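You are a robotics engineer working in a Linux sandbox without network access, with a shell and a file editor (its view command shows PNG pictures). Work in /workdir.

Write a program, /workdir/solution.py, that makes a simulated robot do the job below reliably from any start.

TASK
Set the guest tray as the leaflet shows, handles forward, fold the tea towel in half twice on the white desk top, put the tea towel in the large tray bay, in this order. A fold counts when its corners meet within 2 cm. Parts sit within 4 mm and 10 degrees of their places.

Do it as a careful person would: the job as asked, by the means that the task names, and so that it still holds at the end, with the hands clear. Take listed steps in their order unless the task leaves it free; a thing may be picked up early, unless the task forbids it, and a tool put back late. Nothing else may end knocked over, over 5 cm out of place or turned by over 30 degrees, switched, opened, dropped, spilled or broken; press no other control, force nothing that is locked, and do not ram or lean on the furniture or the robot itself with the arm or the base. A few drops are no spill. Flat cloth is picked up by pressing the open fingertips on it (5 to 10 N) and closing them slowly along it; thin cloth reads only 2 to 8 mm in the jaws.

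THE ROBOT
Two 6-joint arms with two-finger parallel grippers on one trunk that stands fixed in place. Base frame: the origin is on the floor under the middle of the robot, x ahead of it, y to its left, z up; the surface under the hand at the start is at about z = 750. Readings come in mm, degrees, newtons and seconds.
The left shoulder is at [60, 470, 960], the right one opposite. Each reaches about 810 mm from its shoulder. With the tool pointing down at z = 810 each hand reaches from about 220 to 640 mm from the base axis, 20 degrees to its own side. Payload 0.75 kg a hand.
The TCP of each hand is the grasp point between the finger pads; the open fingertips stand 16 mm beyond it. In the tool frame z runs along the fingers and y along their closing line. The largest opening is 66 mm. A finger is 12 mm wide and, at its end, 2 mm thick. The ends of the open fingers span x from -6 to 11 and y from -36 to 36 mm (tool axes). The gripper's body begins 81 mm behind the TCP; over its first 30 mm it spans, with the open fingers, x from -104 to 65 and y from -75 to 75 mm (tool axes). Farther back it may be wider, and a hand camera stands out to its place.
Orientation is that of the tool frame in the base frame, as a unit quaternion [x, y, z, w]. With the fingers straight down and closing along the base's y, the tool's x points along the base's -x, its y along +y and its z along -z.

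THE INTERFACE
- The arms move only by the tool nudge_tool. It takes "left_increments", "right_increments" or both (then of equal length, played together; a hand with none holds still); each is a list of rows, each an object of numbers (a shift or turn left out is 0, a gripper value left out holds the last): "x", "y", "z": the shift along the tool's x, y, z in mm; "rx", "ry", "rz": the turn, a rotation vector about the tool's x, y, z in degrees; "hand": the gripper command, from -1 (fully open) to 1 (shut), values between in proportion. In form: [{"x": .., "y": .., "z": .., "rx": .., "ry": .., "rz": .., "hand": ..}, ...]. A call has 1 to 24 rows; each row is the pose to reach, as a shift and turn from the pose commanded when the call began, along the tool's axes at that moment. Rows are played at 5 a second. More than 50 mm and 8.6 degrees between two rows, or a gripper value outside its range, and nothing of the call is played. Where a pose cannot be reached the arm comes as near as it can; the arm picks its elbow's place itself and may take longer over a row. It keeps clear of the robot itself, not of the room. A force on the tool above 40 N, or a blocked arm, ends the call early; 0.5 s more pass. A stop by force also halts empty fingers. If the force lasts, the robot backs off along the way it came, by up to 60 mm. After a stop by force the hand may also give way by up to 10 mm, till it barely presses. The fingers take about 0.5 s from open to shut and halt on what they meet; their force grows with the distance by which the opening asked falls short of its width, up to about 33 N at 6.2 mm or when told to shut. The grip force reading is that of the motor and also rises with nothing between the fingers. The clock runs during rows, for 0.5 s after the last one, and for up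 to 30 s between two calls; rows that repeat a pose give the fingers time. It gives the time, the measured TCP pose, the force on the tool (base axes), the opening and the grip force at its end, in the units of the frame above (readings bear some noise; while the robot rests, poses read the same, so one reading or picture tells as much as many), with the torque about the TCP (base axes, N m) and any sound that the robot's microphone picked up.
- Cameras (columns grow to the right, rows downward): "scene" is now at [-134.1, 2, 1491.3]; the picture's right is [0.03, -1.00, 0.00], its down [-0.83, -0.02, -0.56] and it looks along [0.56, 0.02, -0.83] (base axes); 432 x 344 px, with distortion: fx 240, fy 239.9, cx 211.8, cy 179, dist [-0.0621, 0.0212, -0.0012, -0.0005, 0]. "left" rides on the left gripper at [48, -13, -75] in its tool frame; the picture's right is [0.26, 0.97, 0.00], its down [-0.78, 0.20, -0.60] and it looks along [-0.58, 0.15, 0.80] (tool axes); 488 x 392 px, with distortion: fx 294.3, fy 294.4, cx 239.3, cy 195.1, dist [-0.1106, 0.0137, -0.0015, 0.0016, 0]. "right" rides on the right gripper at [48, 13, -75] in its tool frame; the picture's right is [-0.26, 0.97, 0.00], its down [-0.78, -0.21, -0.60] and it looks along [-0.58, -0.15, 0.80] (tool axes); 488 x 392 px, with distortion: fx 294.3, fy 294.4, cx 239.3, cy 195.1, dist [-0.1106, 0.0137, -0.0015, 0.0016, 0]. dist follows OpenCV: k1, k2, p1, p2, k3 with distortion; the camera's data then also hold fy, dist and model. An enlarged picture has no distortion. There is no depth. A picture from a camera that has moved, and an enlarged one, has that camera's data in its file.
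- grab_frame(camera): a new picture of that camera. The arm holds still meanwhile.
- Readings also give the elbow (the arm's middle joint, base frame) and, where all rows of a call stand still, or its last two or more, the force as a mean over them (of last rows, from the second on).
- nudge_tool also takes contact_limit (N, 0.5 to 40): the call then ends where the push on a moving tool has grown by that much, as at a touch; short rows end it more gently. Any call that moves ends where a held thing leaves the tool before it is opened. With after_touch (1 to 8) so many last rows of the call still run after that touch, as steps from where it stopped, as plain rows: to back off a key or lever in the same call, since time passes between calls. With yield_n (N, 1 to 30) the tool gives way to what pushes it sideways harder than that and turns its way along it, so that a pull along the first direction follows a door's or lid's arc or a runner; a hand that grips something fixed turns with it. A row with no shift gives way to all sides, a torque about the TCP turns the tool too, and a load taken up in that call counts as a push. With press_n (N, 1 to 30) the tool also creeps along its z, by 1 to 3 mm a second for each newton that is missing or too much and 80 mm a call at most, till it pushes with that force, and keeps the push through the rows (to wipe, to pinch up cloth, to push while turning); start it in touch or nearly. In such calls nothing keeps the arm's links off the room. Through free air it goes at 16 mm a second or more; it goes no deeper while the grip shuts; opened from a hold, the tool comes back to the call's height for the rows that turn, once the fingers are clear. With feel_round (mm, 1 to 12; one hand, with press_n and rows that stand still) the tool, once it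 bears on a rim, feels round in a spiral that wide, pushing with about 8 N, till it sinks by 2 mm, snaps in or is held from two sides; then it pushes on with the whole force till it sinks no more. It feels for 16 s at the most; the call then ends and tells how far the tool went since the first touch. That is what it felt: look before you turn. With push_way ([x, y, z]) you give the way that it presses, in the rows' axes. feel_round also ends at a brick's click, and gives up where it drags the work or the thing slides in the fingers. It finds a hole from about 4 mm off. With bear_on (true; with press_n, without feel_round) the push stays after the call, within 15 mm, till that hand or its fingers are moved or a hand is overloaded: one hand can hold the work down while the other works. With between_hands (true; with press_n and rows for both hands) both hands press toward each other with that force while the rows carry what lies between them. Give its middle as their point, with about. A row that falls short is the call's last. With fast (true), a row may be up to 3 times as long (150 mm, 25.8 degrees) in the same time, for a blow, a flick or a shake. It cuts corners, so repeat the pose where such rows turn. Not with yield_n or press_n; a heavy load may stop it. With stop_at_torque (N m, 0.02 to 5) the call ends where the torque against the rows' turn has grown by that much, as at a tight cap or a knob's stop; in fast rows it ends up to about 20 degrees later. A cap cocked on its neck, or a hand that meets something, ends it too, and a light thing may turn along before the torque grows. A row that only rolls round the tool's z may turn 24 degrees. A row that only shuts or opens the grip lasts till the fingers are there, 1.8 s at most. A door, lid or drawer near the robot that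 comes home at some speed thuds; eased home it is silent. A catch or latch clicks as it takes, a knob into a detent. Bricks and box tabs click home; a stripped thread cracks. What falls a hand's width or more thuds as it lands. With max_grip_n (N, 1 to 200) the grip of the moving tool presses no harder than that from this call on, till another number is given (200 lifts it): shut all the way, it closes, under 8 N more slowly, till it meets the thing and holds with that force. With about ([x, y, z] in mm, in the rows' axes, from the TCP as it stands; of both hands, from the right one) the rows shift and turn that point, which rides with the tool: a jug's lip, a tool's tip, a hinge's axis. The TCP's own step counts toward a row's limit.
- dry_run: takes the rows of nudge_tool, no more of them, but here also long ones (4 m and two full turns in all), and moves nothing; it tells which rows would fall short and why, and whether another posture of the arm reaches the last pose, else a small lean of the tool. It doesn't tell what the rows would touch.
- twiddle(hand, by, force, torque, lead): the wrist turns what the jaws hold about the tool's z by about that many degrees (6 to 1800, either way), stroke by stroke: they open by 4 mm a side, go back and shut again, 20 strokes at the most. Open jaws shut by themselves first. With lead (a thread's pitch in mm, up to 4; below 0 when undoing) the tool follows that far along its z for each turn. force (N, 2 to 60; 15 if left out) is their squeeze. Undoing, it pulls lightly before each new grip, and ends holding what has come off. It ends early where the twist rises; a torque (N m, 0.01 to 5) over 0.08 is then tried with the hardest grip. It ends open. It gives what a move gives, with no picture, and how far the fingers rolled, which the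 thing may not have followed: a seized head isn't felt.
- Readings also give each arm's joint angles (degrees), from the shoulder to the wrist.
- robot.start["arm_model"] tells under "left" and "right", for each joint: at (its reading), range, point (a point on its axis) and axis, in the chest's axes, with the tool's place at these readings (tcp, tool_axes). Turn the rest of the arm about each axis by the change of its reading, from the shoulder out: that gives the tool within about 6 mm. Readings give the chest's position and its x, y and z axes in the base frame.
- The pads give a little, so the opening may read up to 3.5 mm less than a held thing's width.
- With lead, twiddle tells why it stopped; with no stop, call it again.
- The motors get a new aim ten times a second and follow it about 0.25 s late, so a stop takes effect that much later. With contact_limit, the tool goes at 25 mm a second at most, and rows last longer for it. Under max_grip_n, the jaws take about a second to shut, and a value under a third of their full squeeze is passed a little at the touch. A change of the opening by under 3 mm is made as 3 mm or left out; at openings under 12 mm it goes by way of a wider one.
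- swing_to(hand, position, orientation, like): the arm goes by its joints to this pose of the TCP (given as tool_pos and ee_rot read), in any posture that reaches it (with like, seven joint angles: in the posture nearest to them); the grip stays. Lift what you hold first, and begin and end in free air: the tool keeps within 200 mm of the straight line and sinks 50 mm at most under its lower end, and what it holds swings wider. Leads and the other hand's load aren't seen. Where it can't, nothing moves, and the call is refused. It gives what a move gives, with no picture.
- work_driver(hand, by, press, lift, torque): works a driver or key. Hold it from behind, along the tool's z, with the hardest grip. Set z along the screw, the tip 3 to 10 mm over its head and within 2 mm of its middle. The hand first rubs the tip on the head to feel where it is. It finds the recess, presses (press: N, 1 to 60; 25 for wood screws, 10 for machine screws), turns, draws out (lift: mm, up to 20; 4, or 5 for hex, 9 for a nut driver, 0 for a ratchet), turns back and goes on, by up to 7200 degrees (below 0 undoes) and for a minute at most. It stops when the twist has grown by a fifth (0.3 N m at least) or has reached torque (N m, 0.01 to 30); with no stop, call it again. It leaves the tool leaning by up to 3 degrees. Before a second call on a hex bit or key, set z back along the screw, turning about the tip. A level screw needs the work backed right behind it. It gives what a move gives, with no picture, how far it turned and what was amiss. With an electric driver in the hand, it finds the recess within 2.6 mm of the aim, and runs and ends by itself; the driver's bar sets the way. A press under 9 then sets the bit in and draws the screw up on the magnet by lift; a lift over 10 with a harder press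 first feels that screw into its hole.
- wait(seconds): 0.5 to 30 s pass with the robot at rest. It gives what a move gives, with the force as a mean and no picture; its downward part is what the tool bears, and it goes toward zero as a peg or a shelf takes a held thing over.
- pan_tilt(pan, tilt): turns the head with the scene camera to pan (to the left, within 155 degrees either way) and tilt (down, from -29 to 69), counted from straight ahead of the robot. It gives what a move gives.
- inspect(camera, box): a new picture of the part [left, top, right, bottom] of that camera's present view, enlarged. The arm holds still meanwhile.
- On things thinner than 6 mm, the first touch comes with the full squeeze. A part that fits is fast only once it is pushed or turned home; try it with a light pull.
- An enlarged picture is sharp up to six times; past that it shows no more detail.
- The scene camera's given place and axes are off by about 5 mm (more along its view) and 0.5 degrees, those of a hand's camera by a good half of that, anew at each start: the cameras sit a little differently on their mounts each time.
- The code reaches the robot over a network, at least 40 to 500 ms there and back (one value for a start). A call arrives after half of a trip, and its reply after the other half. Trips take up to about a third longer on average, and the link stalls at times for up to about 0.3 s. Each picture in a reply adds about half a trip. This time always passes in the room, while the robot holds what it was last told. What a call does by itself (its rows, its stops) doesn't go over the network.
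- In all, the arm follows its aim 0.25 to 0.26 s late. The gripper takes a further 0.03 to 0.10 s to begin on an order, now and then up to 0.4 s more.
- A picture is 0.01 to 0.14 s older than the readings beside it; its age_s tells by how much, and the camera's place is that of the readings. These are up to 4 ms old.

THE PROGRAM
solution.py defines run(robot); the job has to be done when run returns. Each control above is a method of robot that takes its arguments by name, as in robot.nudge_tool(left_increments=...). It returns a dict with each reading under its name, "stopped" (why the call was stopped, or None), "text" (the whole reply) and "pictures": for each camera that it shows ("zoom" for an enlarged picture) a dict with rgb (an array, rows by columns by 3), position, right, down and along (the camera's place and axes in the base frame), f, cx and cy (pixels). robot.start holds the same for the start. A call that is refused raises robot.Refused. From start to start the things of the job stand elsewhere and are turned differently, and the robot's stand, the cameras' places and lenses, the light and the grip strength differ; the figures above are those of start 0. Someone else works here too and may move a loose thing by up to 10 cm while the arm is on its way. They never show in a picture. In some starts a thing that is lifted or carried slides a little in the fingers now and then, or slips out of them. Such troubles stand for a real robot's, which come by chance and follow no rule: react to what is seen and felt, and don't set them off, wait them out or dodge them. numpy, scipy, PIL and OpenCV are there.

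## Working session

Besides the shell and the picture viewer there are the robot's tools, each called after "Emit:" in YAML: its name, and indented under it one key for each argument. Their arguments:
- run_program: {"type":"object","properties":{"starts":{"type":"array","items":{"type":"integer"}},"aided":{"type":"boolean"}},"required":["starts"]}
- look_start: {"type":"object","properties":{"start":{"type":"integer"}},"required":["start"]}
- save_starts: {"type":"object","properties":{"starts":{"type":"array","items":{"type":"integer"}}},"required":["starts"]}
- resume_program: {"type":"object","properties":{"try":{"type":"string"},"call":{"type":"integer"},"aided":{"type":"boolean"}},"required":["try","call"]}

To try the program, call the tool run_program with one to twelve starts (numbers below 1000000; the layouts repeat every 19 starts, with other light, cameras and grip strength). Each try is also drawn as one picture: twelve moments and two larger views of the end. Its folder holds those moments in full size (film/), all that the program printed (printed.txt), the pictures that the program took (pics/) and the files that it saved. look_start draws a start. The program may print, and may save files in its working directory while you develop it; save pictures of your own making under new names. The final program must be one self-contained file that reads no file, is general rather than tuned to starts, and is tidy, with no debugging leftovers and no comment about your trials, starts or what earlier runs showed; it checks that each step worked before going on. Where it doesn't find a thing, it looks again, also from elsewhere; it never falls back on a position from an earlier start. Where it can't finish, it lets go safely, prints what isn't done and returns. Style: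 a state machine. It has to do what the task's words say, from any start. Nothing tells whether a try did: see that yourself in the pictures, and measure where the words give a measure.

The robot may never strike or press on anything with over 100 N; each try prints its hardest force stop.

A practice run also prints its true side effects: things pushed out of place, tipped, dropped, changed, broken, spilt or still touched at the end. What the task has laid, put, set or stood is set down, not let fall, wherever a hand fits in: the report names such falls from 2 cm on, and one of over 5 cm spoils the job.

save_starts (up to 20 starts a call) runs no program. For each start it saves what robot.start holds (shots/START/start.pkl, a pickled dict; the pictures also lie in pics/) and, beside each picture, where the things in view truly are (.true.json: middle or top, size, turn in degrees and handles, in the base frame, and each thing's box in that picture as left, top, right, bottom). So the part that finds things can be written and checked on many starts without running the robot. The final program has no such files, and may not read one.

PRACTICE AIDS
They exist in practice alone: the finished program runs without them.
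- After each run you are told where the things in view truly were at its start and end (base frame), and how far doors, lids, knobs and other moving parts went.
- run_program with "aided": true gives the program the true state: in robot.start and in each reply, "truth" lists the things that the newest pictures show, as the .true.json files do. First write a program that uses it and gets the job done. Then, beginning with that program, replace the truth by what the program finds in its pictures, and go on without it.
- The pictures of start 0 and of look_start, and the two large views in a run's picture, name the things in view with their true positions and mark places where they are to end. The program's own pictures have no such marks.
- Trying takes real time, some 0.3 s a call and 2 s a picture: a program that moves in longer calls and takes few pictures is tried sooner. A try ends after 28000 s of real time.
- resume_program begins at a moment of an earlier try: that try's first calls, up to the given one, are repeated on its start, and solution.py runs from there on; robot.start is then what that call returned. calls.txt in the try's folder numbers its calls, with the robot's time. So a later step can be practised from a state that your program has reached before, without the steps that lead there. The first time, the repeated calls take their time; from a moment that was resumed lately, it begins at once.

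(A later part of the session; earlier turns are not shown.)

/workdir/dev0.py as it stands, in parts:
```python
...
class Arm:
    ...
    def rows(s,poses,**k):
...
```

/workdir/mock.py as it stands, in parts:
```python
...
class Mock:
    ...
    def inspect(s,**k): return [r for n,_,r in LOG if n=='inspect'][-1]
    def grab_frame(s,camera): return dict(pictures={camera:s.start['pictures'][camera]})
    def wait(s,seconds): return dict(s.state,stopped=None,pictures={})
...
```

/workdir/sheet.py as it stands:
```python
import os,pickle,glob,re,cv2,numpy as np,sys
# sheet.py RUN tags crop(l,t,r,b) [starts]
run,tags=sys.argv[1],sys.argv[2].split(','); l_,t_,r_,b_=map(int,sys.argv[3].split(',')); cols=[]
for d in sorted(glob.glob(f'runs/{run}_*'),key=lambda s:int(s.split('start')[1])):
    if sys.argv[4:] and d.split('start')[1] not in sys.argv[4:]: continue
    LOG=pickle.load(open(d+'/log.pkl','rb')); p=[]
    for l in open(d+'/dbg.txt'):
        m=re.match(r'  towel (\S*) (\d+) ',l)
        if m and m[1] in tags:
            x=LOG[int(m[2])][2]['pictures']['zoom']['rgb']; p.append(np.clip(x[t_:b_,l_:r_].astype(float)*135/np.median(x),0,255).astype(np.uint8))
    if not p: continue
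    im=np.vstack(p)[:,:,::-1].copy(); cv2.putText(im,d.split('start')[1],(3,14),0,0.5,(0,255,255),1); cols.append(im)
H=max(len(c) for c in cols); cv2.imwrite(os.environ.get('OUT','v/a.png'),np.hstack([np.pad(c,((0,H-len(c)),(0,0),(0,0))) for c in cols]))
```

Emit:
run_program:
  starts: [203,222,241,260,279,298,317,336,355,374,393,412]
  aided: true

```text
start 203: the program ran to its end; ended at 219 s after 104 calls; force stops 0; side effects: none; picture: runs/020_start203/film.png
truly, at the start (base frame, mm): guest tray middle [413.0, 27.0, 760.0], turned -92.0 degrees; red cup holder middle [458.0, -195.0, 776.0], turned 180.0 degrees; small white cup middle [294.0, -300.0, 786.0], turned -90.0 degrees; yellow cup holder middle [294.0, -195.0, 776.0], turned 180.0 degrees; small white cup middle [324.0, -408.0, 780.0], turned -148.0 degrees; green cup holder middle [540.0, -195.0, 776.0], turned 180.0 degrees; small white cup middle [458.0, -300.0, 786.0], turned -90.0 degrees; blue cup holder middle [376.0, -195.0, 776.0], turned 180.0 degrees; small white cup middle [636.0, -386.0, 780.0], turned -70.0 degrees; tea towel middle [498.0, 432.0, 751.0], its own corners [[302.0, 592.0, 752.0], [281.0, 298.0, 751.0], [697.0, 271.0, 754.0], [713.0, 568.0, 752.0]], 99% lying open; white desk top top [507.0, 34.0, 750.0], turned -90.0 degrees; large tray bay top [359.0, 29.0, 755.0], turned -92.0 degrees; cup board middle [414.0, -250.0, 753.0], turned -90.0 degrees; tray leaflet middle [699.0, -60.0, 883.0], turned -90.0 degrees
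truly, at the end (base frame, mm): guest tray middle [413.0, 27.0, 760.0], turned -92.0 degrees; red cup holder middle [458.0, -195.0, 776.0], turned 180.0 degrees; small white cup middle [294.0, -300.0, 786.0], turned -90.0 degrees; yellow cup holder middle [294.0, -195.0, 776.0], turned 180.0 degrees; small white cup middle [324.0, -408.0, 780.0], turned -148.0 degrees; green cup holder middle [540.0, -195.0, 776.0], turned 180.0 degrees; small white cup middle [458.0, -300.0, 786.0], turned -90.0 degrees; blue cup holder middle [376.0, -195.0, 776.0], turned 180.0 degrees; small white cup middle [636.0, -386.0, 780.0], turned -70.0 degrees; tea towel middle [484.0, 515.0, 756.0], its own corners [[412.0, 557.0, 759.0], [579.0, 560.0, 768.0], [606.0, 569.0, 754.0], [606.0, 576.0, 752.0]], 31% lying open; white desk top top [507.0, 34.0, 750.0], turned -90.0 degrees; large tray bay top [359.0, 29.0, 755.0], turned -92.0 degrees; cup board middle [414.0, -250.0, 753.0], turned -90.0 degrees
real 482 cpu 6

start 222: the program ran to its end; ended at 178 s after 103 calls; force stops 0; side effects: none; picture: runs/020_start222/film.png
truly, at the start (base frame, mm): guest tray middle [413.0, 27.0, 760.0], turned -92.0 degrees; red cup holder middle [458.0, -195.0, 776.0], turned -180.0 degrees; small white cup middle [294.0, -300.0, 786.0], turned -90.0 degrees; yellow cup holder middle [294.0, -195.0, 776.0], turned -180.0 degrees; small white cup middle [324.0, -408.0, 780.0], turned -148.0 degrees; green cup holder middle [540.0, -195.0, 776.0], turned -180.0 degrees; small white cup middle [458.0, -300.0, 786.0], turned -90.0 degrees; blue cup holder middle [376.0, -195.0, 776.0], turned -180.0 degrees; small white cup middle [636.0, -386.0, 780.0],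 turned -70.0 degrees; tea towel middle [498.0, 432.0, 751.0], its own corners [[302.0, 592.0, 752.0], [281.0, 298.0, 751.0], [697.0, 272.0, 754.0], [713.0, 568.0, 752.0]], 99% lying open; white desk top top [507.0, 35.0, 750.0], turned -90.0 degrees; large tray bay top [359.0, 30.0, 755.0], turned -92.0 degrees; cup board middle [414.0, -250.0, 753.0], turned -90.0 degrees
truly, at the end (base frame, mm): guest tray middle [413.0, 27.0, 760.0], turned -92.0 degrees; red cup holder middle [458.0, -195.0, 776.0], turned -180.0 degrees; small white cup middle [294.0, -300.0, 786.0], turned -90.0 degrees; yellow cup holder middle [294.0, -195.0, 776.0], turned -180.0 degrees; small white cup middle [324.0, -408.0, 780.0], turned -148.0 degrees; green cup holder middle [540.0, -195.0, 776.0], turned -180.0 degrees; small white cup middle [458.0, -300.0, 786.0], turned -90.0 degrees; blue cup holder middle [376.0, -195.0, 776.0], turned -180.0 degrees; small white cup middle [636.0, -386.0, 780.0], turned -70.0 degrees; tea towel middle [498.0, 512.0, 755.0], its own corners [[600.0, 579.0, 760.0], [603.0, 570.0, 751.0], [592.0, 593.0, 755.0], [601.0, 566.0, 751.0]], 27% lying open; white desk top top [507.0, 35.0, 750.0], turned -90.0 degrees; large tray bay top [359.0, 30.0, 755.0], turned -92.0 degrees; cup board middle [414.0, -250.0, 753.0], turned -90.0 degrees
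real 426 cpu 6

start 241: the program ran to its end; ended at 189 s after 104 calls; force stops 0; side effects: none; picture: runs/020_start241/film.png
truly, at the start (base frame, mm): guest tray middle [413.0, 27.0, 760.0], turned -92.0 degrees; red cup holder middle [458.0, -195.0, 776.0], turned -180.0 degrees; small white cup middle [294.0, -300.0, 786.0], turned -90.0 degrees; yellow cup holder middle [294.0, -195.0, 776.0], turned -180.0 degrees; small white cup middle [324.0, -408.0, 780.0], turned -148.0 degrees; green cup holder middle [540.0, -195.0, 776.0], turned -180.0 degrees; small white cup middle [458.0, -300.0, 786.0], turned -90.0 degrees; blue cup holder middle [376.0, -195.0, 776.0], turned -180.0 degrees; small white cup middle [636.0, -386.0, 780.0], turned -70.0 degrees; tea towel middle [498.0, 432.0, 751.0], its own corners [[302.0, 592.0, 752.0], [281.0, 298.0, 751.0], [697.0, 272.0, 754.0], [713.0, 568.0, 752.0]], 99% lying open; white desk top top [507.0, 35.0, 750.0], turned -90.0 degrees; large tray bay top [359.0, 30.0, 755.0], turned -92.0 degrees; cup board middle [414.0, -250.0, 753.0], turned -90.0 degrees; tray leaflet middle [699.0, -60.0, 883.0], turned -90.0 degrees
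truly, at the end (base frame, mm): guest tray middle [413.0, 27.0, 760.0], turned -92.0 degrees; red cup holder middle [458.0, -195.0, 776.0], turned -180.0 degrees; small white cup middle [294.0, -300.0, 786.0], turned -90.0 degrees; yellow cup holder middle [294.0, -195.0, 776.0], turned -180.0 degrees; small white cup middle [324.0, -408.0, 780.0], turned -148.0 degrees; green cup holder middle [540.0, -195.0, 776.0], turned -180.0 degrees; small white cup middle [458.0, -300.0, 786.0], turned -90.0 degrees; blue cup holder middle [376.0, -195.0, 776.0], turned -180.0 degrees; small white cup middle [636.0, -386.0, 780.0], turned -70.0 degrees; tea towel middle [485.0, 508.0, 757.0], its own corners [[530.0, 565.0, 790.0], [562.0, 564.0, 782.0], [583.0, 575.0, 757.0], [591.0, 565.0, 751.0]], 24% lying open; white desk top top [507.0, 35.0, 750.0], turned -90.0 degrees; large tray bay top [359.0, 30.0, 755.0], turned -92.0 degrees; cup board middle [414.0, -250.0, 753.0], turned -90.0 degrees
real 434 cpu 6

start 260: the program ran to its end; ended at 173 s after 104 calls; force stops 0; side effects: none; picture: runs/020_start260/film.png
truly, at the start (base frame, mm): guest tray middle [413.0, 27.0, 760.0], turned -92.0 degrees; red cup holder middle [458.0, -195.0, 776.0], turned -180.0 degrees; small white cup middle [294.0, -300.0, 786.0], turned -90.0 degrees; yellow cup holder middle [294.0, -195.0, 776.0], turned -180.0 degrees; small white cup middle [324.0, -408.0, 780.0], turned -148.0 degrees; green cup holder middle [540.0, -195.0, 776.0], turned -180.0 degrees; small white cup middle [458.0, -300.0, 786.0], turned -90.0 degrees; blue cup holder middle [376.0, -195.0, 776.0], turned -180.0 degrees; small white cup middle [636.0, -386.0, 780.0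], turned -70.0 degrees; tea towel middle [498.0, 432.0, 751.0], its own corners [[302.0, 592.0, 752.0], [281.0, 298.0, 751.0], [697.0, 272.0, 754.0], [713.0, 568.0, 752.0]], 99% lying open; white desk top top [507.0, 35.0, 750.0], turned -90.0 degrees; large tray bay top [359.0, 30.0, 755.0], turned -92.0 degrees; cup board middle [414.0, -250.0, 753.0], turned -90.0 degrees; tray leaflet middle [699.0, -60.0, 883.0], turned -90.0 degrees
truly, at the end (base frame, mm): guest tray middle [413.0, 27.0, 760.0], turned -92.0 degrees; red cup holder middle [458.0, -195.0, 776.0], turned -180.0 degrees; small white cup middle [294.0, -300.0, 786.0], turned -90.0 degrees; yellow cup holder middle [294.0, -195.0, 776.0], turned -180.0 degrees; small white cup middle [324.0, -408.0, 780.0], turned -148.0 degrees; green cup holder middle [540.0, -195.0, 776.0], turned -180.0 degrees; small white cup middle [458.0, -300.0, 786.0], turned -90.0 degrees; blue cup holder middle [376.0, -195.0, 776.0], turned -180.0 degrees; small white cup middle [636.0, -386.0, 780.0], turned -70.0 degrees; tea towel middle [481.0, 515.0, 757.0], its own corners [[529.0, 576.0, 755.0], [544.0, 578.0, 766.0], [581.0, 589.0, 751.0], [585.0, 564.0, 751.0]], 25% lying open; white desk top top [507.0, 35.0, 750.0], turned -90.0 degrees; large tray bay top [359.0, 30.0, 755.0], turned -92.0 degrees; cup board middle [414.0, -250.0, 753.0], turned -90.0 degrees
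real 407 cpu 6

start 279: the program ran to its end; ended at 177 s after 103 calls; force stops 0; side effects: none; picture: runs/020_start279/film.png
truly, at the start (base frame, mm): guest tray middle [413.0, 27.0, 760.0], turned -92.0 degrees; red cup holder middle [458.0, -195.0, 776.0], turned 180.0 degrees; small white cup middle [294.0, -300.0, 786.0], turned -90.0 degrees; yellow cup holder middle [294.0, -195.0, 776.0], turned 180.0 degrees; small white cup middle [324.0, -408.0, 780.0], turned -148.0 degrees; green cup holder middle [540.0, -195.0, 776.0], turned 180.0 degrees; small white cup middle [458.0, -300.0, 786.0], turned -90.0 degrees; blue cup holder middle [376.0, -195.0, 776.0], turned 180.0 degrees; small white cup middle [636.0, -386.0, 780.0], turned -70.0 degrees; tea towel middle [498.0, 432.0, 751.0], its own corners [[302.0, 592.0, 752.0], [281.0, 298.0, 751.0], [697.0, 271.0, 754.0], [713.0, 568.0, 752.0]], 99% lying open; white desk top top [507.0, 34.0, 750.0], turned -90.0 degrees; large tray bay top [359.0, 29.0, 755.0], turned -92.0 degrees; cup board middle [414.0, -250.0, 753.0], turned -90.0 degrees; tray leaflet middle [699.0, -60.0, 883.0], turned -90.0 degrees
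truly, at the end (base frame, mm): guest tray middle [413.0, 27.0, 760.0], turned -92.0 degrees; red cup holder middle [458.0, -195.0, 776.0], turned 180.0 degrees; small white cup middle [294.0, -300.0, 786.0], turned -90.0 degrees; yellow cup holder middle [294.0, -195.0, 776.0], turned 180.0 degrees; small white cup middle [324.0, -408.0, 780.0], turned -148.0 degrees; green cup holder middle [540.0, -195.0, 776.0], turned 180.0 degrees; small white cup middle [458.0, -300.0, 786.0], turned -90.0 degrees; blue cup holder middle [376.0, -195.0, 776.0], turned 180.0 degrees; small white cup middle [636.0, -386.0, 780.0], turned -70.0 degrees; tea towel middle [487.0, 513.0, 755.0], its own corners [[580.0, 574.0, 767.0], [581.0, 574.0, 756.0], [591.0, 576.0, 761.0], [595.0, 573.0, 751.0]], 26% lying open; white desk top top [507.0, 34.0, 750.0], turned -90.0 degrees; large tray bay top [359.0, 29.0, 755.0], turned -92.0 degrees; cup board middle [414.0, -250.0, 753.0], turned -90.0 degrees
real 434 cpu 6

start 298: the program ran to its end; ended at 204 s after 103 calls; force stops 0; side effects: none; picture: runs/020_start298/film.png
truly, at the start (base frame, mm): guest tray middle [413.0, 27.0, 760.0], turned -92.0 degrees; red cup holder middle [458.0, -195.0, 776.0], turned 180.0 degrees; small white cup middle [294.0, -300.0, 786.0], turned -90.0 degrees; yellow cup holder middle [294.0, -195.0, 776.0], turned 180.0 degrees; small white cup middle [324.0, -408.0, 780.0], turned -148.0 degrees; green cup holder middle [540.0, -195.0, 776.0], turned 180.0 degrees; small white cup middle [458.0, -300.0, 786.0], turned -90.0 degrees; blue cup holder middle [376.0, -195.0, 776.0], turned 180.0 degrees; small white cup middle [636.0, -386.0, 780.0], turned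 -70.0 degrees; tea towel middle [498.0, 432.0, 751.0], its own corners [[302.0, 592.0, 752.0], [281.0, 298.0, 751.0], [697.0, 271.0, 754.0], [713.0, 568.0, 752.0]], 99% lying open; white desk top top [507.0, 34.0, 750.0], turned -90.0 degrees; large tray bay top [359.0, 29.0, 755.0], turned -92.0 degrees; cup board middle [414.0, -250.0, 753.0], turned -90.0 degrees; tray leaflet middle [699.0, -60.0, 883.0], turned -90.0 degrees
truly, at the end (base frame, mm): guest tray middle [413.0, 27.0, 760.0], turned -92.0 degrees; red cup holder middle [458.0, -195.0, 776.0], turned 180.0 degrees; small white cup middle [294.0, -300.0, 786.0], turned -90.0 degrees; yellow cup holder middle [294.0, -195.0, 776.0], turned 180.0 degrees; small white cup middle [324.0, -408.0, 780.0], turned -148.0 degrees; green cup holder middle [540.0, -195.0, 776.0], turned 180.0 degrees; small white cup middle [458.0, -300.0, 786.0], turned -90.0 degrees; blue cup holder middle [376.0, -195.0, 776.0], turned 180.0 degrees; small white cup middle [636.0, -386.0, 780.0], turned -70.0 degrees; tea towel middle [479.0, 523.0, 756.0], its own corners [[561.0, 589.0, 773.0], [572.0, 592.0, 770.0], [578.0, 597.0, 751.0], [580.0, 583.0, 751.0]], 25% lying open; white desk top top [507.0, 34.0, 750.0], turned -90.0 degrees; large tray bay top [359.0, 29.0, 755.0], turned -92.0 degrees; cup board middle [414.0, -250.0, 753.0], turned -90.0 degrees
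real 490 cpu 6

start 317: the program ran to its end; ended at 166 s after 103 calls; force stops 0; side effects: none; picture: runs/020_start317/film.png
truly, at the start (base frame, mm): guest tray middle [413.0, 27.0, 760.0], turned -92.0 degrees; red cup holder middle [458.0, -195.0, 776.0], turned -180.0 degrees; small white cup middle [294.0, -300.0, 786.0], turned -90.0 degrees; yellow cup holder middle [294.0, -195.0, 776.0], turned -180.0 degrees; small white cup middle [324.0, -408.0, 780.0], turned -148.0 degrees; green cup holder middle [540.0, -195.0, 776.0], turned -180.0 degrees; small white cup middle [458.0, -300.0, 786.0], turned -90.0 degrees; blue cup holder middle [376.0, -195.0, 776.0], turned -180.0 degrees; small white cup middle [636.0, -386.0, 780.0], turned -70.0 degrees; tea towel middle [498.0, 432.0, 751.0], its own corners [[302.0, 592.0, 752.0], [281.0, 298.0, 751.0], [697.0, 272.0, 754.0], [713.0, 568.0, 752.0]], 99% lying open; white desk top top [507.0, 35.0, 750.0], turned -90.0 degrees; large tray bay top [359.0, 30.0, 755.0], turned -92.0 degrees; cup board middle [414.0, -250.0, 753.0], turned -90.0 degrees
truly, at the end (base frame, mm): guest tray middle [413.0, 27.0, 760.0], turned -92.0 degrees; red cup holder middle [458.0, -195.0, 776.0], turned -180.0 degrees; small white cup middle [294.0, -300.0, 786.0], turned -90.0 degrees; yellow cup holder middle [294.0, -195.0, 776.0], turned -180.0 degrees; small white cup middle [324.0, -408.0, 780.0], turned -148.0 degrees; green cup holder middle [540.0, -195.0, 776.0], turned -180.0 degrees; small white cup middle [458.0, -300.0, 786.0], turned -90.0 degrees; blue cup holder middle [376.0, -195.0, 776.0], turned -180.0 degrees; small white cup middle [636.0, -386.0, 780.0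], turned -70.0 degrees; tea towel middle [496.0, 531.0, 755.0], its own corners [[591.0, 601.0, 777.0], [600.0, 578.0, 761.0], [593.0, 596.0, 754.0], [598.0, 592.0, 751.0]], 25% lying open; white desk top top [507.0, 35.0, 750.0], turned -90.0 degrees; large tray bay top [359.0, 30.0, 755.0], turned -92.0 degrees; cup board middle [414.0, -250.0, 753.0], turned -90.0 degrees
real 425 cpu 6

start 336: the program ran to its end; ended at 201 s after 104 calls; force stops 0; side effects: none; picture: runs/020_start336/film.png
truly, at the start (base frame, mm): guest tray middle [413.0, 27.0, 760.0], turned -92.0 degrees; red cup holder middle [458.0, -195.0, 776.0], turned 180.0 degrees; small white cup middle [294.0, -300.0, 786.0], turned -90.0 degrees; yellow cup holder middle [294.0, -195.0, 776.0], turned 180.0 degrees; small white cup middle [324.0, -408.0, 780.0], turned -148.0 degrees; green cup holder middle [540.0, -195.0, 776.0], turned 180.0 degrees; small white cup middle [458.0, -300.0, 786.0], turned -90.0 degrees; blue cup holder middle [376.0, -195.0, 776.0], turned 180.0 degrees; small white cup middle [636.0, -386.0, 780.0], turned -70.0 degrees; tea towel middle [498.0, 432.0, 751.0], its own corners [[302.0, 592.0, 752.0], [281.0, 298.0, 751.0], [697.0, 271.0, 754.0], [713.0, 568.0, 752.0]], 99% lying open; white desk top top [507.0, 34.0, 750.0], turned -90.0 degrees; large tray bay top [359.0, 29.0, 755.0], turned -92.0 degrees; cup board middle [414.0, -250.0, 753.0], turned -90.0 degrees; tray leaflet middle [699.0, -60.0, 883.0], turned -90.0 degrees
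truly, at the end (base frame, mm): guest tray middle [413.0, 27.0, 760.0], turned -92.0 degrees; red cup holder middle [458.0, -195.0, 776.0], turned 180.0 degrees; small white cup middle [294.0, -300.0, 786.0], turned -90.0 degrees; yellow cup holder middle [294.0, -195.0, 776.0], turned 180.0 degrees; small white cup middle [324.0, -408.0, 780.0], turned -148.0 degrees; green cup holder middle [540.0, -195.0, 776.0], turned 180.0 degrees; small white cup middle [458.0, -300.0, 786.0], turned -90.0 degrees; blue cup holder middle [376.0, -195.0, 776.0], turned 180.0 degrees; small white cup middle [636.0, -386.0, 780.0], turned -70.0 degrees; tea towel middle [484.0, 512.0, 756.0], its own corners [[554.0, 570.0, 778.0], [569.0, 568.0, 776.0], [587.0, 578.0, 752.0], [584.0, 577.0, 751.0]], 25% lying open; white desk top top [507.0, 34.0, 750.0], turned -90.0 degrees; large tray bay top [359.0, 29.0, 755.0], turned -92.0 degrees; cup board middle [414.0, -250.0, 753.0], turned -90.0 degrees
real 486 cpu 6

start 355: the program ran to its end; ended at 208 s after 104 calls; force stops 0; side effects: none; picture: runs/020_start355/film.png
truly, at the start (base frame, mm): guest tray middle [413.0, 27.0, 760.0], turned -92.0 degrees; red cup holder middle [458.0, -195.0, 776.0], turned 180.0 degrees; small white cup middle [294.0, -300.0, 786.0], turned -90.0 degrees; yellow cup holder middle [294.0, -195.0, 776.0], turned 180.0 degrees; small white cup middle [324.0, -408.0, 780.0], turned -148.0 degrees; green cup holder middle [540.0, -195.0, 776.0], turned 180.0 degrees; small white cup middle [458.0, -300.0, 786.0], turned -90.0 degrees; blue cup holder middle [376.0, -195.0, 776.0], turned 180.0 degrees; small white cup middle [636.0, -386.0, 780.0], turned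 -70.0 degrees; tea towel middle [498.0, 432.0, 751.0], its own corners [[302.0, 592.0, 752.0], [281.0, 298.0, 751.0], [697.0, 271.0, 754.0], [713.0, 568.0, 752.0]], 99% lying open; white desk top top [507.0, 34.0, 750.0], turned -90.0 degrees; large tray bay top [359.0, 29.0, 755.0], turned -92.0 degrees; cup board middle [414.0, -250.0, 753.0], turned -90.0 degrees
truly, at the end (base frame, mm): guest tray middle [413.0, 27.0, 760.0], turned -92.0 degrees; red cup holder middle [458.0, -195.0, 776.0], turned 180.0 degrees; small white cup middle [294.0, -300.0, 786.0], turned -90.0 degrees; yellow cup holder middle [294.0, -195.0, 776.0], turned 180.0 degrees; small white cup middle [324.0, -408.0, 780.0], turned -148.0 degrees; green cup holder middle [540.0, -195.0, 776.0], turned 180.0 degrees; small white cup middle [458.0, -300.0, 786.0], turned -90.0 degrees; blue cup holder middle [376.0, -195.0, 776.0], turned 180.0 degrees; small white cup middle [636.0, -386.0, 780.0], turned -70.0 degrees; tea towel middle [492.0, 542.0, 756.0], its own corners [[592.0, 597.0, 767.0], [601.0, 594.0, 757.0], [602.0, 591.0, 752.0], [599.0, 604.0, 751.0]], 25% lying open; white desk top top [507.0, 34.0, 750.0], turned -90.0 degrees; large tray bay top [359.0, 29.0, 755.0], turned -92.0 degrees; cup board middle [414.0, -250.0, 753.0], turned -90.0 degrees
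real 471 cpu 6

start 374: the program ran to its end; ended at 212 s after 105 calls; force stops 0; side effects: none; picture: runs/020_start374/film.png
truly, at the start (base frame, mm): guest tray middle [413.0, 27.0, 760.0], turned -92.0 degrees; red cup holder middle [458.0, -195.0, 776.0], turned -180.0 degrees; small white cup middle [294.0, -300.0, 786.0], turned -90.0 degrees; yellow cup holder middle [294.0, -195.0, 776.0], turned -180.0 degrees; small white cup middle [324.0, -408.0, 780.0], turned -148.0 degrees; green cup holder middle [540.0, -195.0, 776.0], turned -180.0 degrees; small white cup middle [458.0, -300.0, 786.0], turned -90.0 degrees; blue cup holder middle [376.0, -195.0, 776.0], turned -180.0 degrees; small white cup middle [636.0, -386.0, 780.0], turned -70.0 degrees; tea towel middle [498.0, 432.0, 751.0], its own corners [[302.0, 592.0, 752.0], [281.0, 298.0, 751.0], [697.0, 272.0, 754.0], [713.0, 568.0, 752.0]], 99% lying open; white desk top top [507.0, 35.0, 750.0], turned -90.0 degrees; large tray bay top [359.0, 30.0, 755.0], turned -92.0 degrees; cup board middle [414.0, -250.0, 753.0], turned -90.0 degrees; tray leaflet middle [699.0, -60.0, 883.0], turned -90.0 degrees
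truly, at the end (base frame, mm): guest tray middle [413.0, 27.0, 760.0], turned -92.0 degrees; red cup holder middle [458.0, -195.0, 776.0], turned -180.0 degrees; small white cup middle [294.0, -300.0, 786.0], turned -90.0 degrees; yellow cup holder middle [294.0, -195.0, 776.0], turned -180.0 degrees; small white cup middle [324.0, -408.0, 780.0], turned -148.0 degrees; green cup holder middle [540.0, -195.0, 776.0], turned -180.0 degrees; small white cup middle [458.0, -300.0, 786.0], turned -90.0 degrees; blue cup holder middle [376.0, -195.0, 776.0], turned -180.0 degrees; small white cup middle [636.0, -386.0, 780.0], turned -70.0 degrees; tea towel middle [486.0, 528.0, 757.0], its own corners [[558.0, 585.0, 766.0], [571.0, 582.0, 769.0], [586.0, 597.0, 754.0], [590.0, 582.0, 751.0]], 25% lying open; white desk top top [507.0, 35.0, 750.0], turned -90.0 degrees; large tray bay top [359.0, 30.0, 755.0], turned -92.0 degrees; cup board middle [414.0, -250.0, 753.0], turned -90.0 degrees
real 480 cpu 6

start 393: the program ran to its end; ended at 207 s after 104 calls; force stops 0; side effects: none; picture: runs/020_start393/film.png
truly, at the start (base frame, mm): guest tray middle [413.0, 27.0, 760.0], turned -92.0 degrees; red cup holder middle [458.0, -195.0, 776.0], turned 180.0 degrees; small white cup middle [294.0, -300.0, 786.0], turned -90.0 degrees; yellow cup holder middle [294.0, -195.0, 776.0], turned 180.0 degrees; small white cup middle [324.0, -408.0, 780.0], turned -148.0 degrees; green cup holder middle [540.0, -195.0, 776.0], turned 180.0 degrees; small white cup middle [458.0, -300.0, 786.0], turned -90.0 degrees; blue cup holder middle [376.0, -195.0, 776.0], turned 180.0 degrees; small white cup middle [636.0, -386.0, 780.0],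 turned -70.0 degrees; tea towel middle [498.0, 432.0, 751.0], its own corners [[302.0, 592.0, 752.0], [281.0, 298.0, 751.0], [697.0, 271.0, 754.0], [713.0, 568.0, 752.0]], 99% lying open; white desk top top [507.0, 34.0, 750.0], turned -90.0 degrees; large tray bay top [359.0, 29.0, 755.0], turned -92.0 degrees; cup board middle [414.0, -250.0, 753.0], turned -90.0 degrees; tray leaflet middle [699.0, -60.0, 883.0], turned -90.0 degrees
truly, at the end (base frame, mm): guest tray middle [413.0, 27.0, 760.0], turned -92.0 degrees; red cup holder middle [458.0, -195.0, 776.0], turned 180.0 degrees; small white cup middle [294.0, -300.0, 786.0], turned -90.0 degrees; yellow cup holder middle [294.0, -195.0, 776.0], turned 180.0 degrees; small white cup middle [324.0, -408.0, 780.0], turned -148.0 degrees; green cup holder middle [540.0, -195.0, 776.0], turned 180.0 degrees; small white cup middle [458.0, -300.0, 786.0], turned -90.0 degrees; blue cup holder middle [376.0, -195.0, 776.0], turned 180.0 degrees; small white cup middle [636.0, -386.0, 780.0], turned -70.0 degrees; tea towel middle [498.0, 514.0, 756.0], its own corners [[411.0, 523.0, 759.0], [551.0, 555.0, 764.0], [608.0, 593.0, 755.0], [621.0, 568.0, 751.0]], 30% lying open; white desk top top [507.0, 34.0, 750.0], turned -90.0 degrees; large tray bay top [359.0, 29.0, 755.0], turned -92.0 degrees; cup board middle [414.0, -250.0, 753.0], turned -90.0 degrees
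real 493 cpu 6

start 412: the program ran to its end; ended at 214 s after 105 calls; force stops 0; side effects: none; picture: runs/020_start412/film.png
truly, at the start (base frame, mm): guest tray middle [413.0, 27.0, 760.0], turned -92.0 degrees; red cup holder middle [458.0, -195.0, 776.0], turned 180.0 degrees; small white cup middle [294.0, -300.0, 786.0], turned -90.0 degrees; yellow cup holder middle [294.0, -195.0, 776.0], turned 180.0 degrees; small white cup middle [324.0, -408.0, 780.0], turned -148.0 degrees; green cup holder middle [540.0, -195.0, 776.0], turned 180.0 degrees; small white cup middle [458.0, -300.0, 786.0], turned -90.0 degrees; blue cup holder middle [376.0, -195.0, 776.0], turned 180.0 degrees; small white cup middle [636.0, -386.0, 780.0], turned -70.0 degrees; tea towel middle [498.0, 432.0, 751.0], its own corners [[302.0, 592.0, 752.0], [281.0, 298.0, 751.0], [697.0, 271.0, 754.0], [713.0, 568.0, 752.0]], 99% lying open; white desk top top [507.0, 34.0, 750.0], turned -90.0 degrees; large tray bay top [359.0, 29.0, 755.0], turned -92.0 degrees; cup board middle [414.0, -250.0, 753.0], turned -90.0 degrees; tray leaflet middle [699.0, -60.0, 883.0], turned -90.0 degrees
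truly, at the end (base frame, mm): guest tray middle [413.0, 27.0, 760.0], turned -92.0 degrees; red cup holder middle [458.0, -195.0, 776.0], turned 180.0 degrees; small white cup middle [294.0, -300.0, 786.0], turned -90.0 degrees; yellow cup holder middle [294.0, -195.0, 776.0], turned 180.0 degrees; small white cup middle [324.0, -408.0, 780.0], turned -148.0 degrees; green cup holder middle [540.0, -195.0, 776.0], turned 180.0 degrees; small white cup middle [458.0, -300.0, 786.0], turned -90.0 degrees; blue cup holder middle [376.0, -195.0, 776.0], turned 180.0 degrees; small white cup middle [636.0, -386.0, 780.0], turned -70.0 degrees; tea towel middle [467.0, 521.0, 755.0], its own corners [[547.0, 579.0, 784.0], [572.0, 573.0, 770.0], [563.0, 594.0, 758.0], [571.0, 572.0, 751.0]], 26% lying open; white desk top top [507.0, 34.0, 750.0], turned -90.0 degrees; large tray bay top [359.0, 29.0, 755.0], turned -92.0 degrees; cup board middle [414.0, -250.0, 753.0], turned -90.0 degrees
real 524 cpu 6
```

```bash
cd /workdir && python3 cmp3.py 020 && python3 sheet.py 020 hang,down,SECOND 0,0,280,280 203 222 241 260 279 298 && OUT=v/b.png python3 sheet.py 020 hang,down,SECOND 0,0,280,280 317 336 355 374 393 412
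```

```text
203 150 74 36 0 30 220 16 | o2.2 N(143,-201,-1)F(-165,-199,2)d6/14 o1.8 N(137,-203,-1)F(5,-11,2)d6/12 o2.0 N(16,-23,7)F(3,-9,2)d18/13 o3.3 SEC 10(167,3,9) 23(0,-7,2) 30(194,19,-7) max 195
222 165 74 36 30 30 220 16 | o1.9 N(162,-189,-1)F(-185,-159,1)d6/13 o1.9 N(155,-195,-1)F(11,-5,17)d2/2 o1.9 N(4,-6,6)F(-9,22,3)d1/1 o3.3 SEC 10(3,-9,-9) 23(-9,27,4) 30(1,-13,-9) max 28
241 150 74 44 0 40 220 16 | o2.1 N(144,-200,-1)F(-167,-197,2)d4/14 o1.8 N(136,-200,-1)F(4,-7,7)d5/5 o2.1 N(8,-18,7)F(-8,7,3)d14/5 o3.2 SEC 10(32,-1,-8) 23(-8,10,6) 30(61,0,-39) max 72
260 165 74 44 30 40 220 16 | o2.0 N(168,-172,-1)F(-180,-174,2)d4/9 o1.7 N(167,-173,-1)F(12,-9,3)d0/2 o2.2 N(7,-3,9)F(-6,25,2)d3/5 o3.4 SEC 10(15,2,11) 23(-4,25,0) 30(56,-12,-4) max 57
279 150 55 36 30 20 220 16 | o1.9 N(150,-176,-1)F(-170,-177,2)d7/11 o1.9 N(145,-181,-1)F(3,-4,11)d1/2 o1.8 N(13,-2,8)F(-2,3,10)d13/17 o2.9 SEC 10(1,0,-11) 23(-4,3,10) 30(15,-1,-16) max 21
298 165 55 44 30 25 220 16 | o2.3 N(164,-185,-1)F(-171,-158,1)d4/7 o2.0 N(161,-188,-1)F(13,-1,1)d0/4 o2.6 N(9,0,8)F(-2,13,2)d6/12 o3.2 SEC 10(11,3,-3) 23(-2,14,0) 30(19,-6,-22) max 29
317 150 55 36 15 45 220 22 | o2.2 N(155,-196,-1)F(-157,-181,2)d5/3 o1.6 N(139,-206,-1)F(2,-11,9)d12/15 o2.2 N(14,-20,7)F(-7,-1,10)d13/9 o5.8 SEC 10(9,-23,-16) 23(-5,4,3) 30(7,-9,-26) max 29
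336 165 55 52 30 45 220 18 | o1.9 N(158,-187,-1)F(-176,-190,2)d9/14 o1.8 N(156,-190,-1)F(11,-8,4)d0/5 o1.8 N(14,-5,7)F(5,-1,5)d8/14 o3.4 SEC 10(15,-2,-2) 23(3,1,1) 30(30,7,-27) max 42
355 150 35 36 30 30 220 16 | o2.4 N(158,-187,-1)F(-167,-188,3)d6/3 o1.9 N(142,-200,-1)F(7,-17,2)d3/23 o1.9 N(16,-9,7)F(3,-14,2)d13/13 o4.6 SEC 10(9,-3,-10) 23(3,-13,1) 30(7,7,-16) max 19
374 165 35 44 15 35 220 16 | o2.2 N(164,-184,-1)F(-176,-163,1)d5/11 o1.9 N(158,-192,-1)F(10,-2,7)d2/4 o1.6 N(8,-3,8)F(-2,10,7)d8/14 o3.2 SEC 10(13,-3,3) 23(-4,15,3) 30(32,-3,-15) max 35
393 150 74 30 30 25 220 16 | o2.0 N(155,-173,-1)F(-170,-168,2)d0/12 o1.8 N(145,-184,-1)F(6,11,7)d10/7 o2.0 N(5,-2,7)F(-5,20,6)d4/5 o4.0 SEC 10(140,32,5) 23(-13,25,4) 30(210,45,-8) max 214
412 165 65 40 40 35 240 20 | o2.3 N(168,-180,-1)F(-174,-177,2)d4/9 o2.3 N(165,-184,-1)F(9,-3,9)d2/2 o2.3 N(3,-9,7)F(-10,20,9)d4/5 o7.0 SEC 10(25,-6,-14) 23(-8,22,7) 30(24,-7,-33) max 41
```

View /workdir/v/a.png

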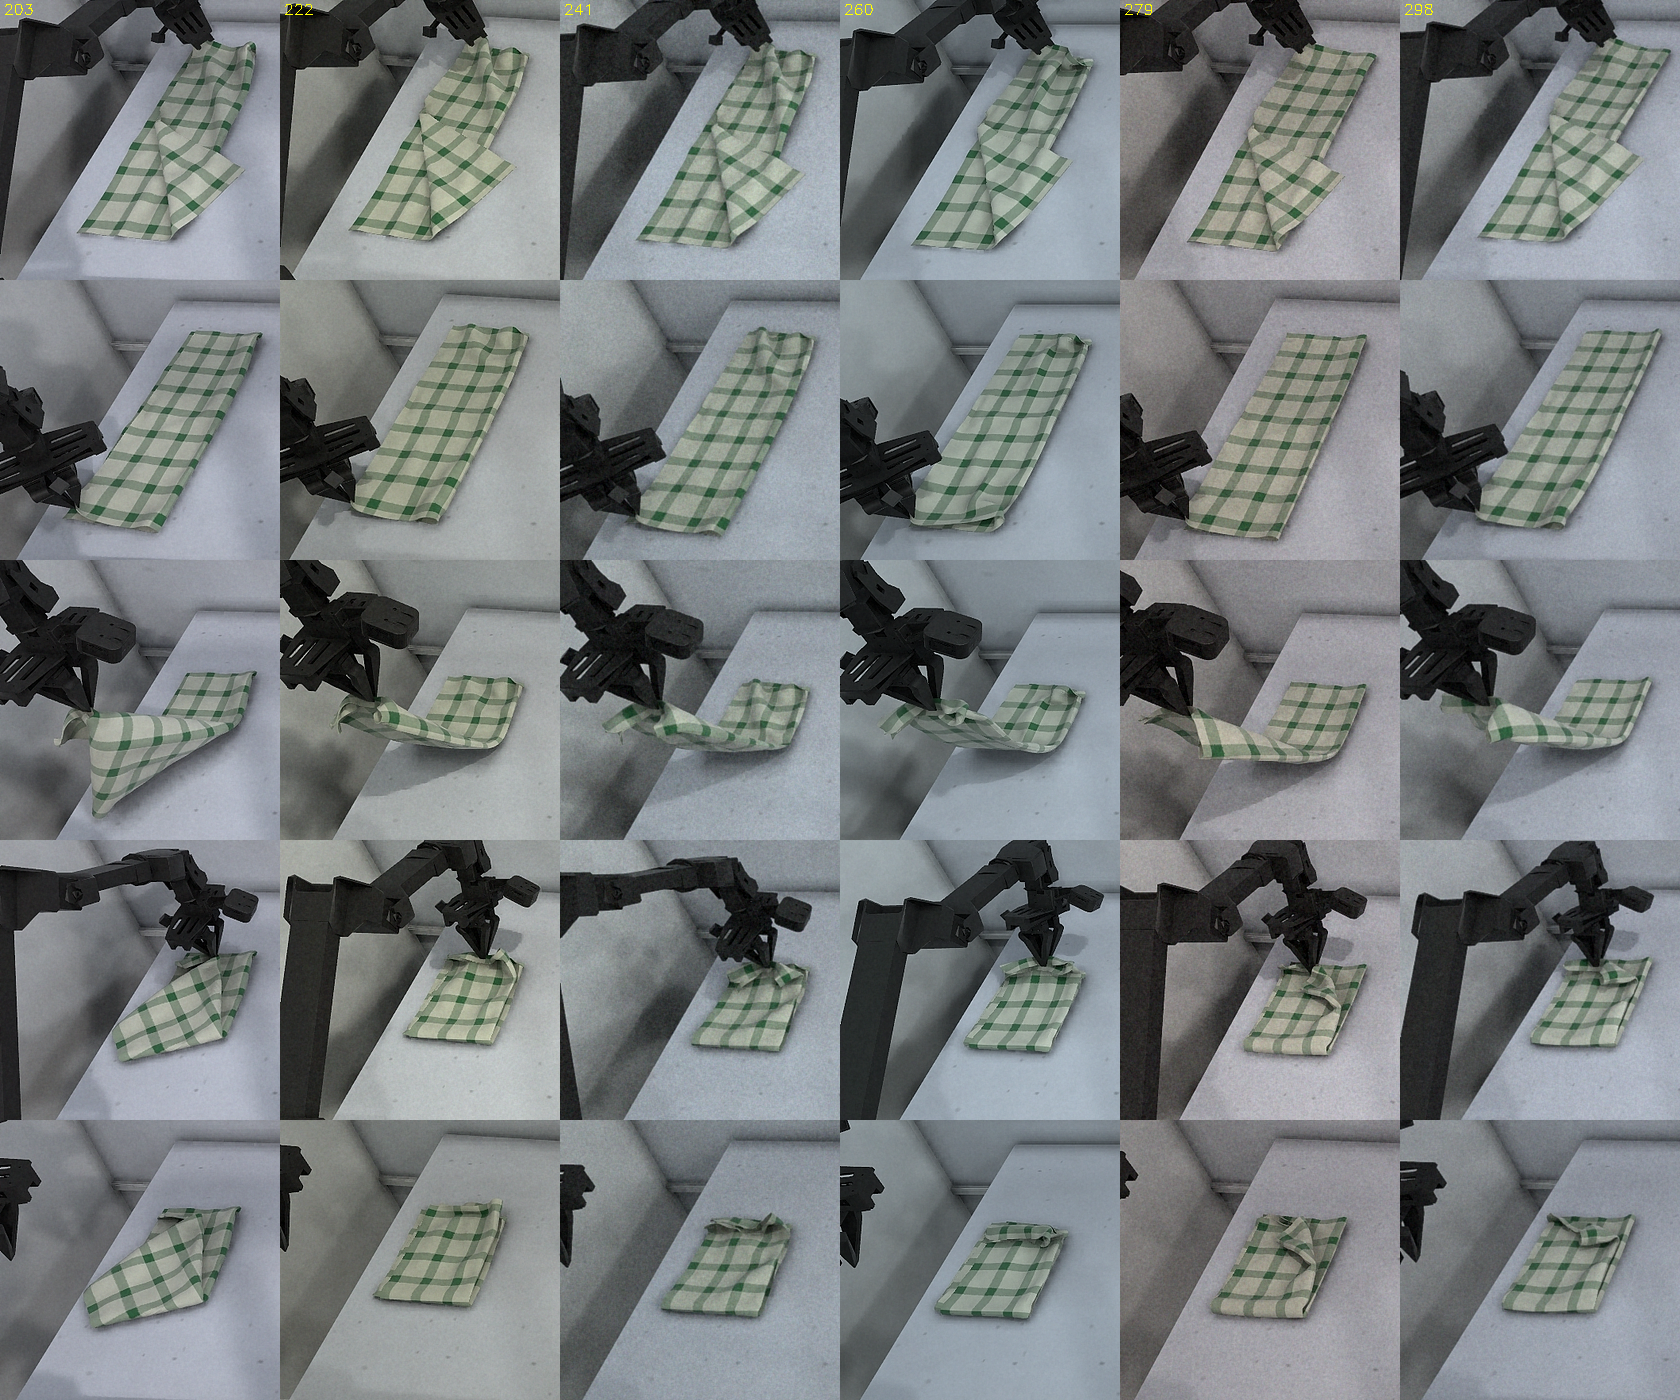

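View /workdir/v/b.png

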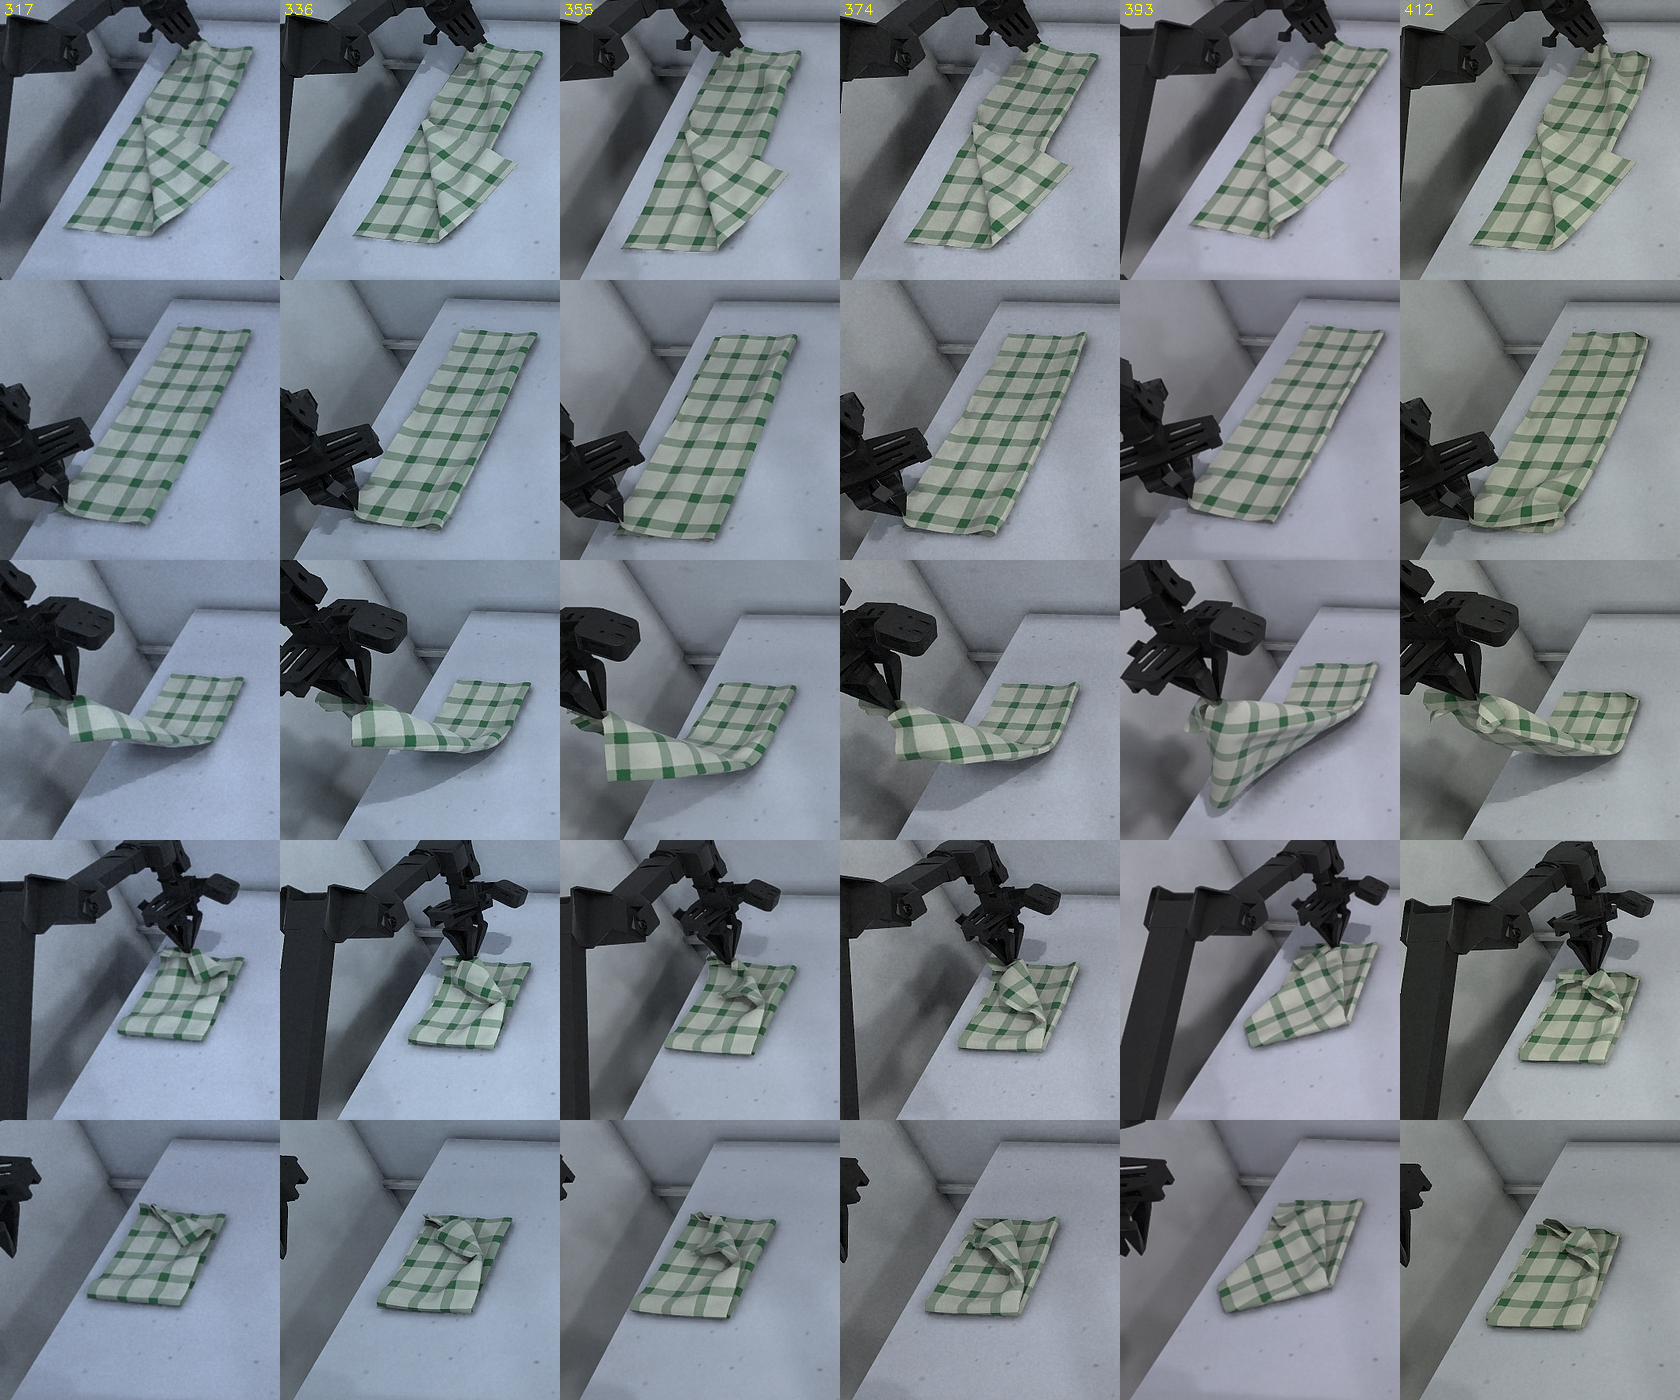

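```bash
cd /workdir && cat > hand.py <<'E'
import os,pickle,glob,cv2,numpy as np,sys
# hand.py RUN idx,idx(negative from the end) crop starts
run,idx=sys.argv[1],[int(x) for x in sys.argv[2].split(',')]; l,t,r,b=map(int,sys.argv[3].split(',')); rows=[]
for s in sys.argv[4:]:
    LOG=pickle.load(open(f'runs/{run}_start{s}/log.pkl','rb')); P=[list(x[2]['pictures'].values())[0]['rgb'] for x in LOG if x[0]=='grab_frame']
    im=np.hstack([np.clip(P[i][t:b,l:r].astype(float)*135/np.median(P[i]),0,255).astype(np.uint8) for i in idx])[:,:,::-1].copy(); cv2.putText(im,s,(3,14),0,0.5,(0,255,255),1); rows.append(im)
cv2.imwrite(os.environ.get('OUT','v/a.png'),np.vstack(rows))
E
python3 hand.py 020 -3,-2,-1 20,60,488,360 222 260 393 203
```

```text
(no output)
```

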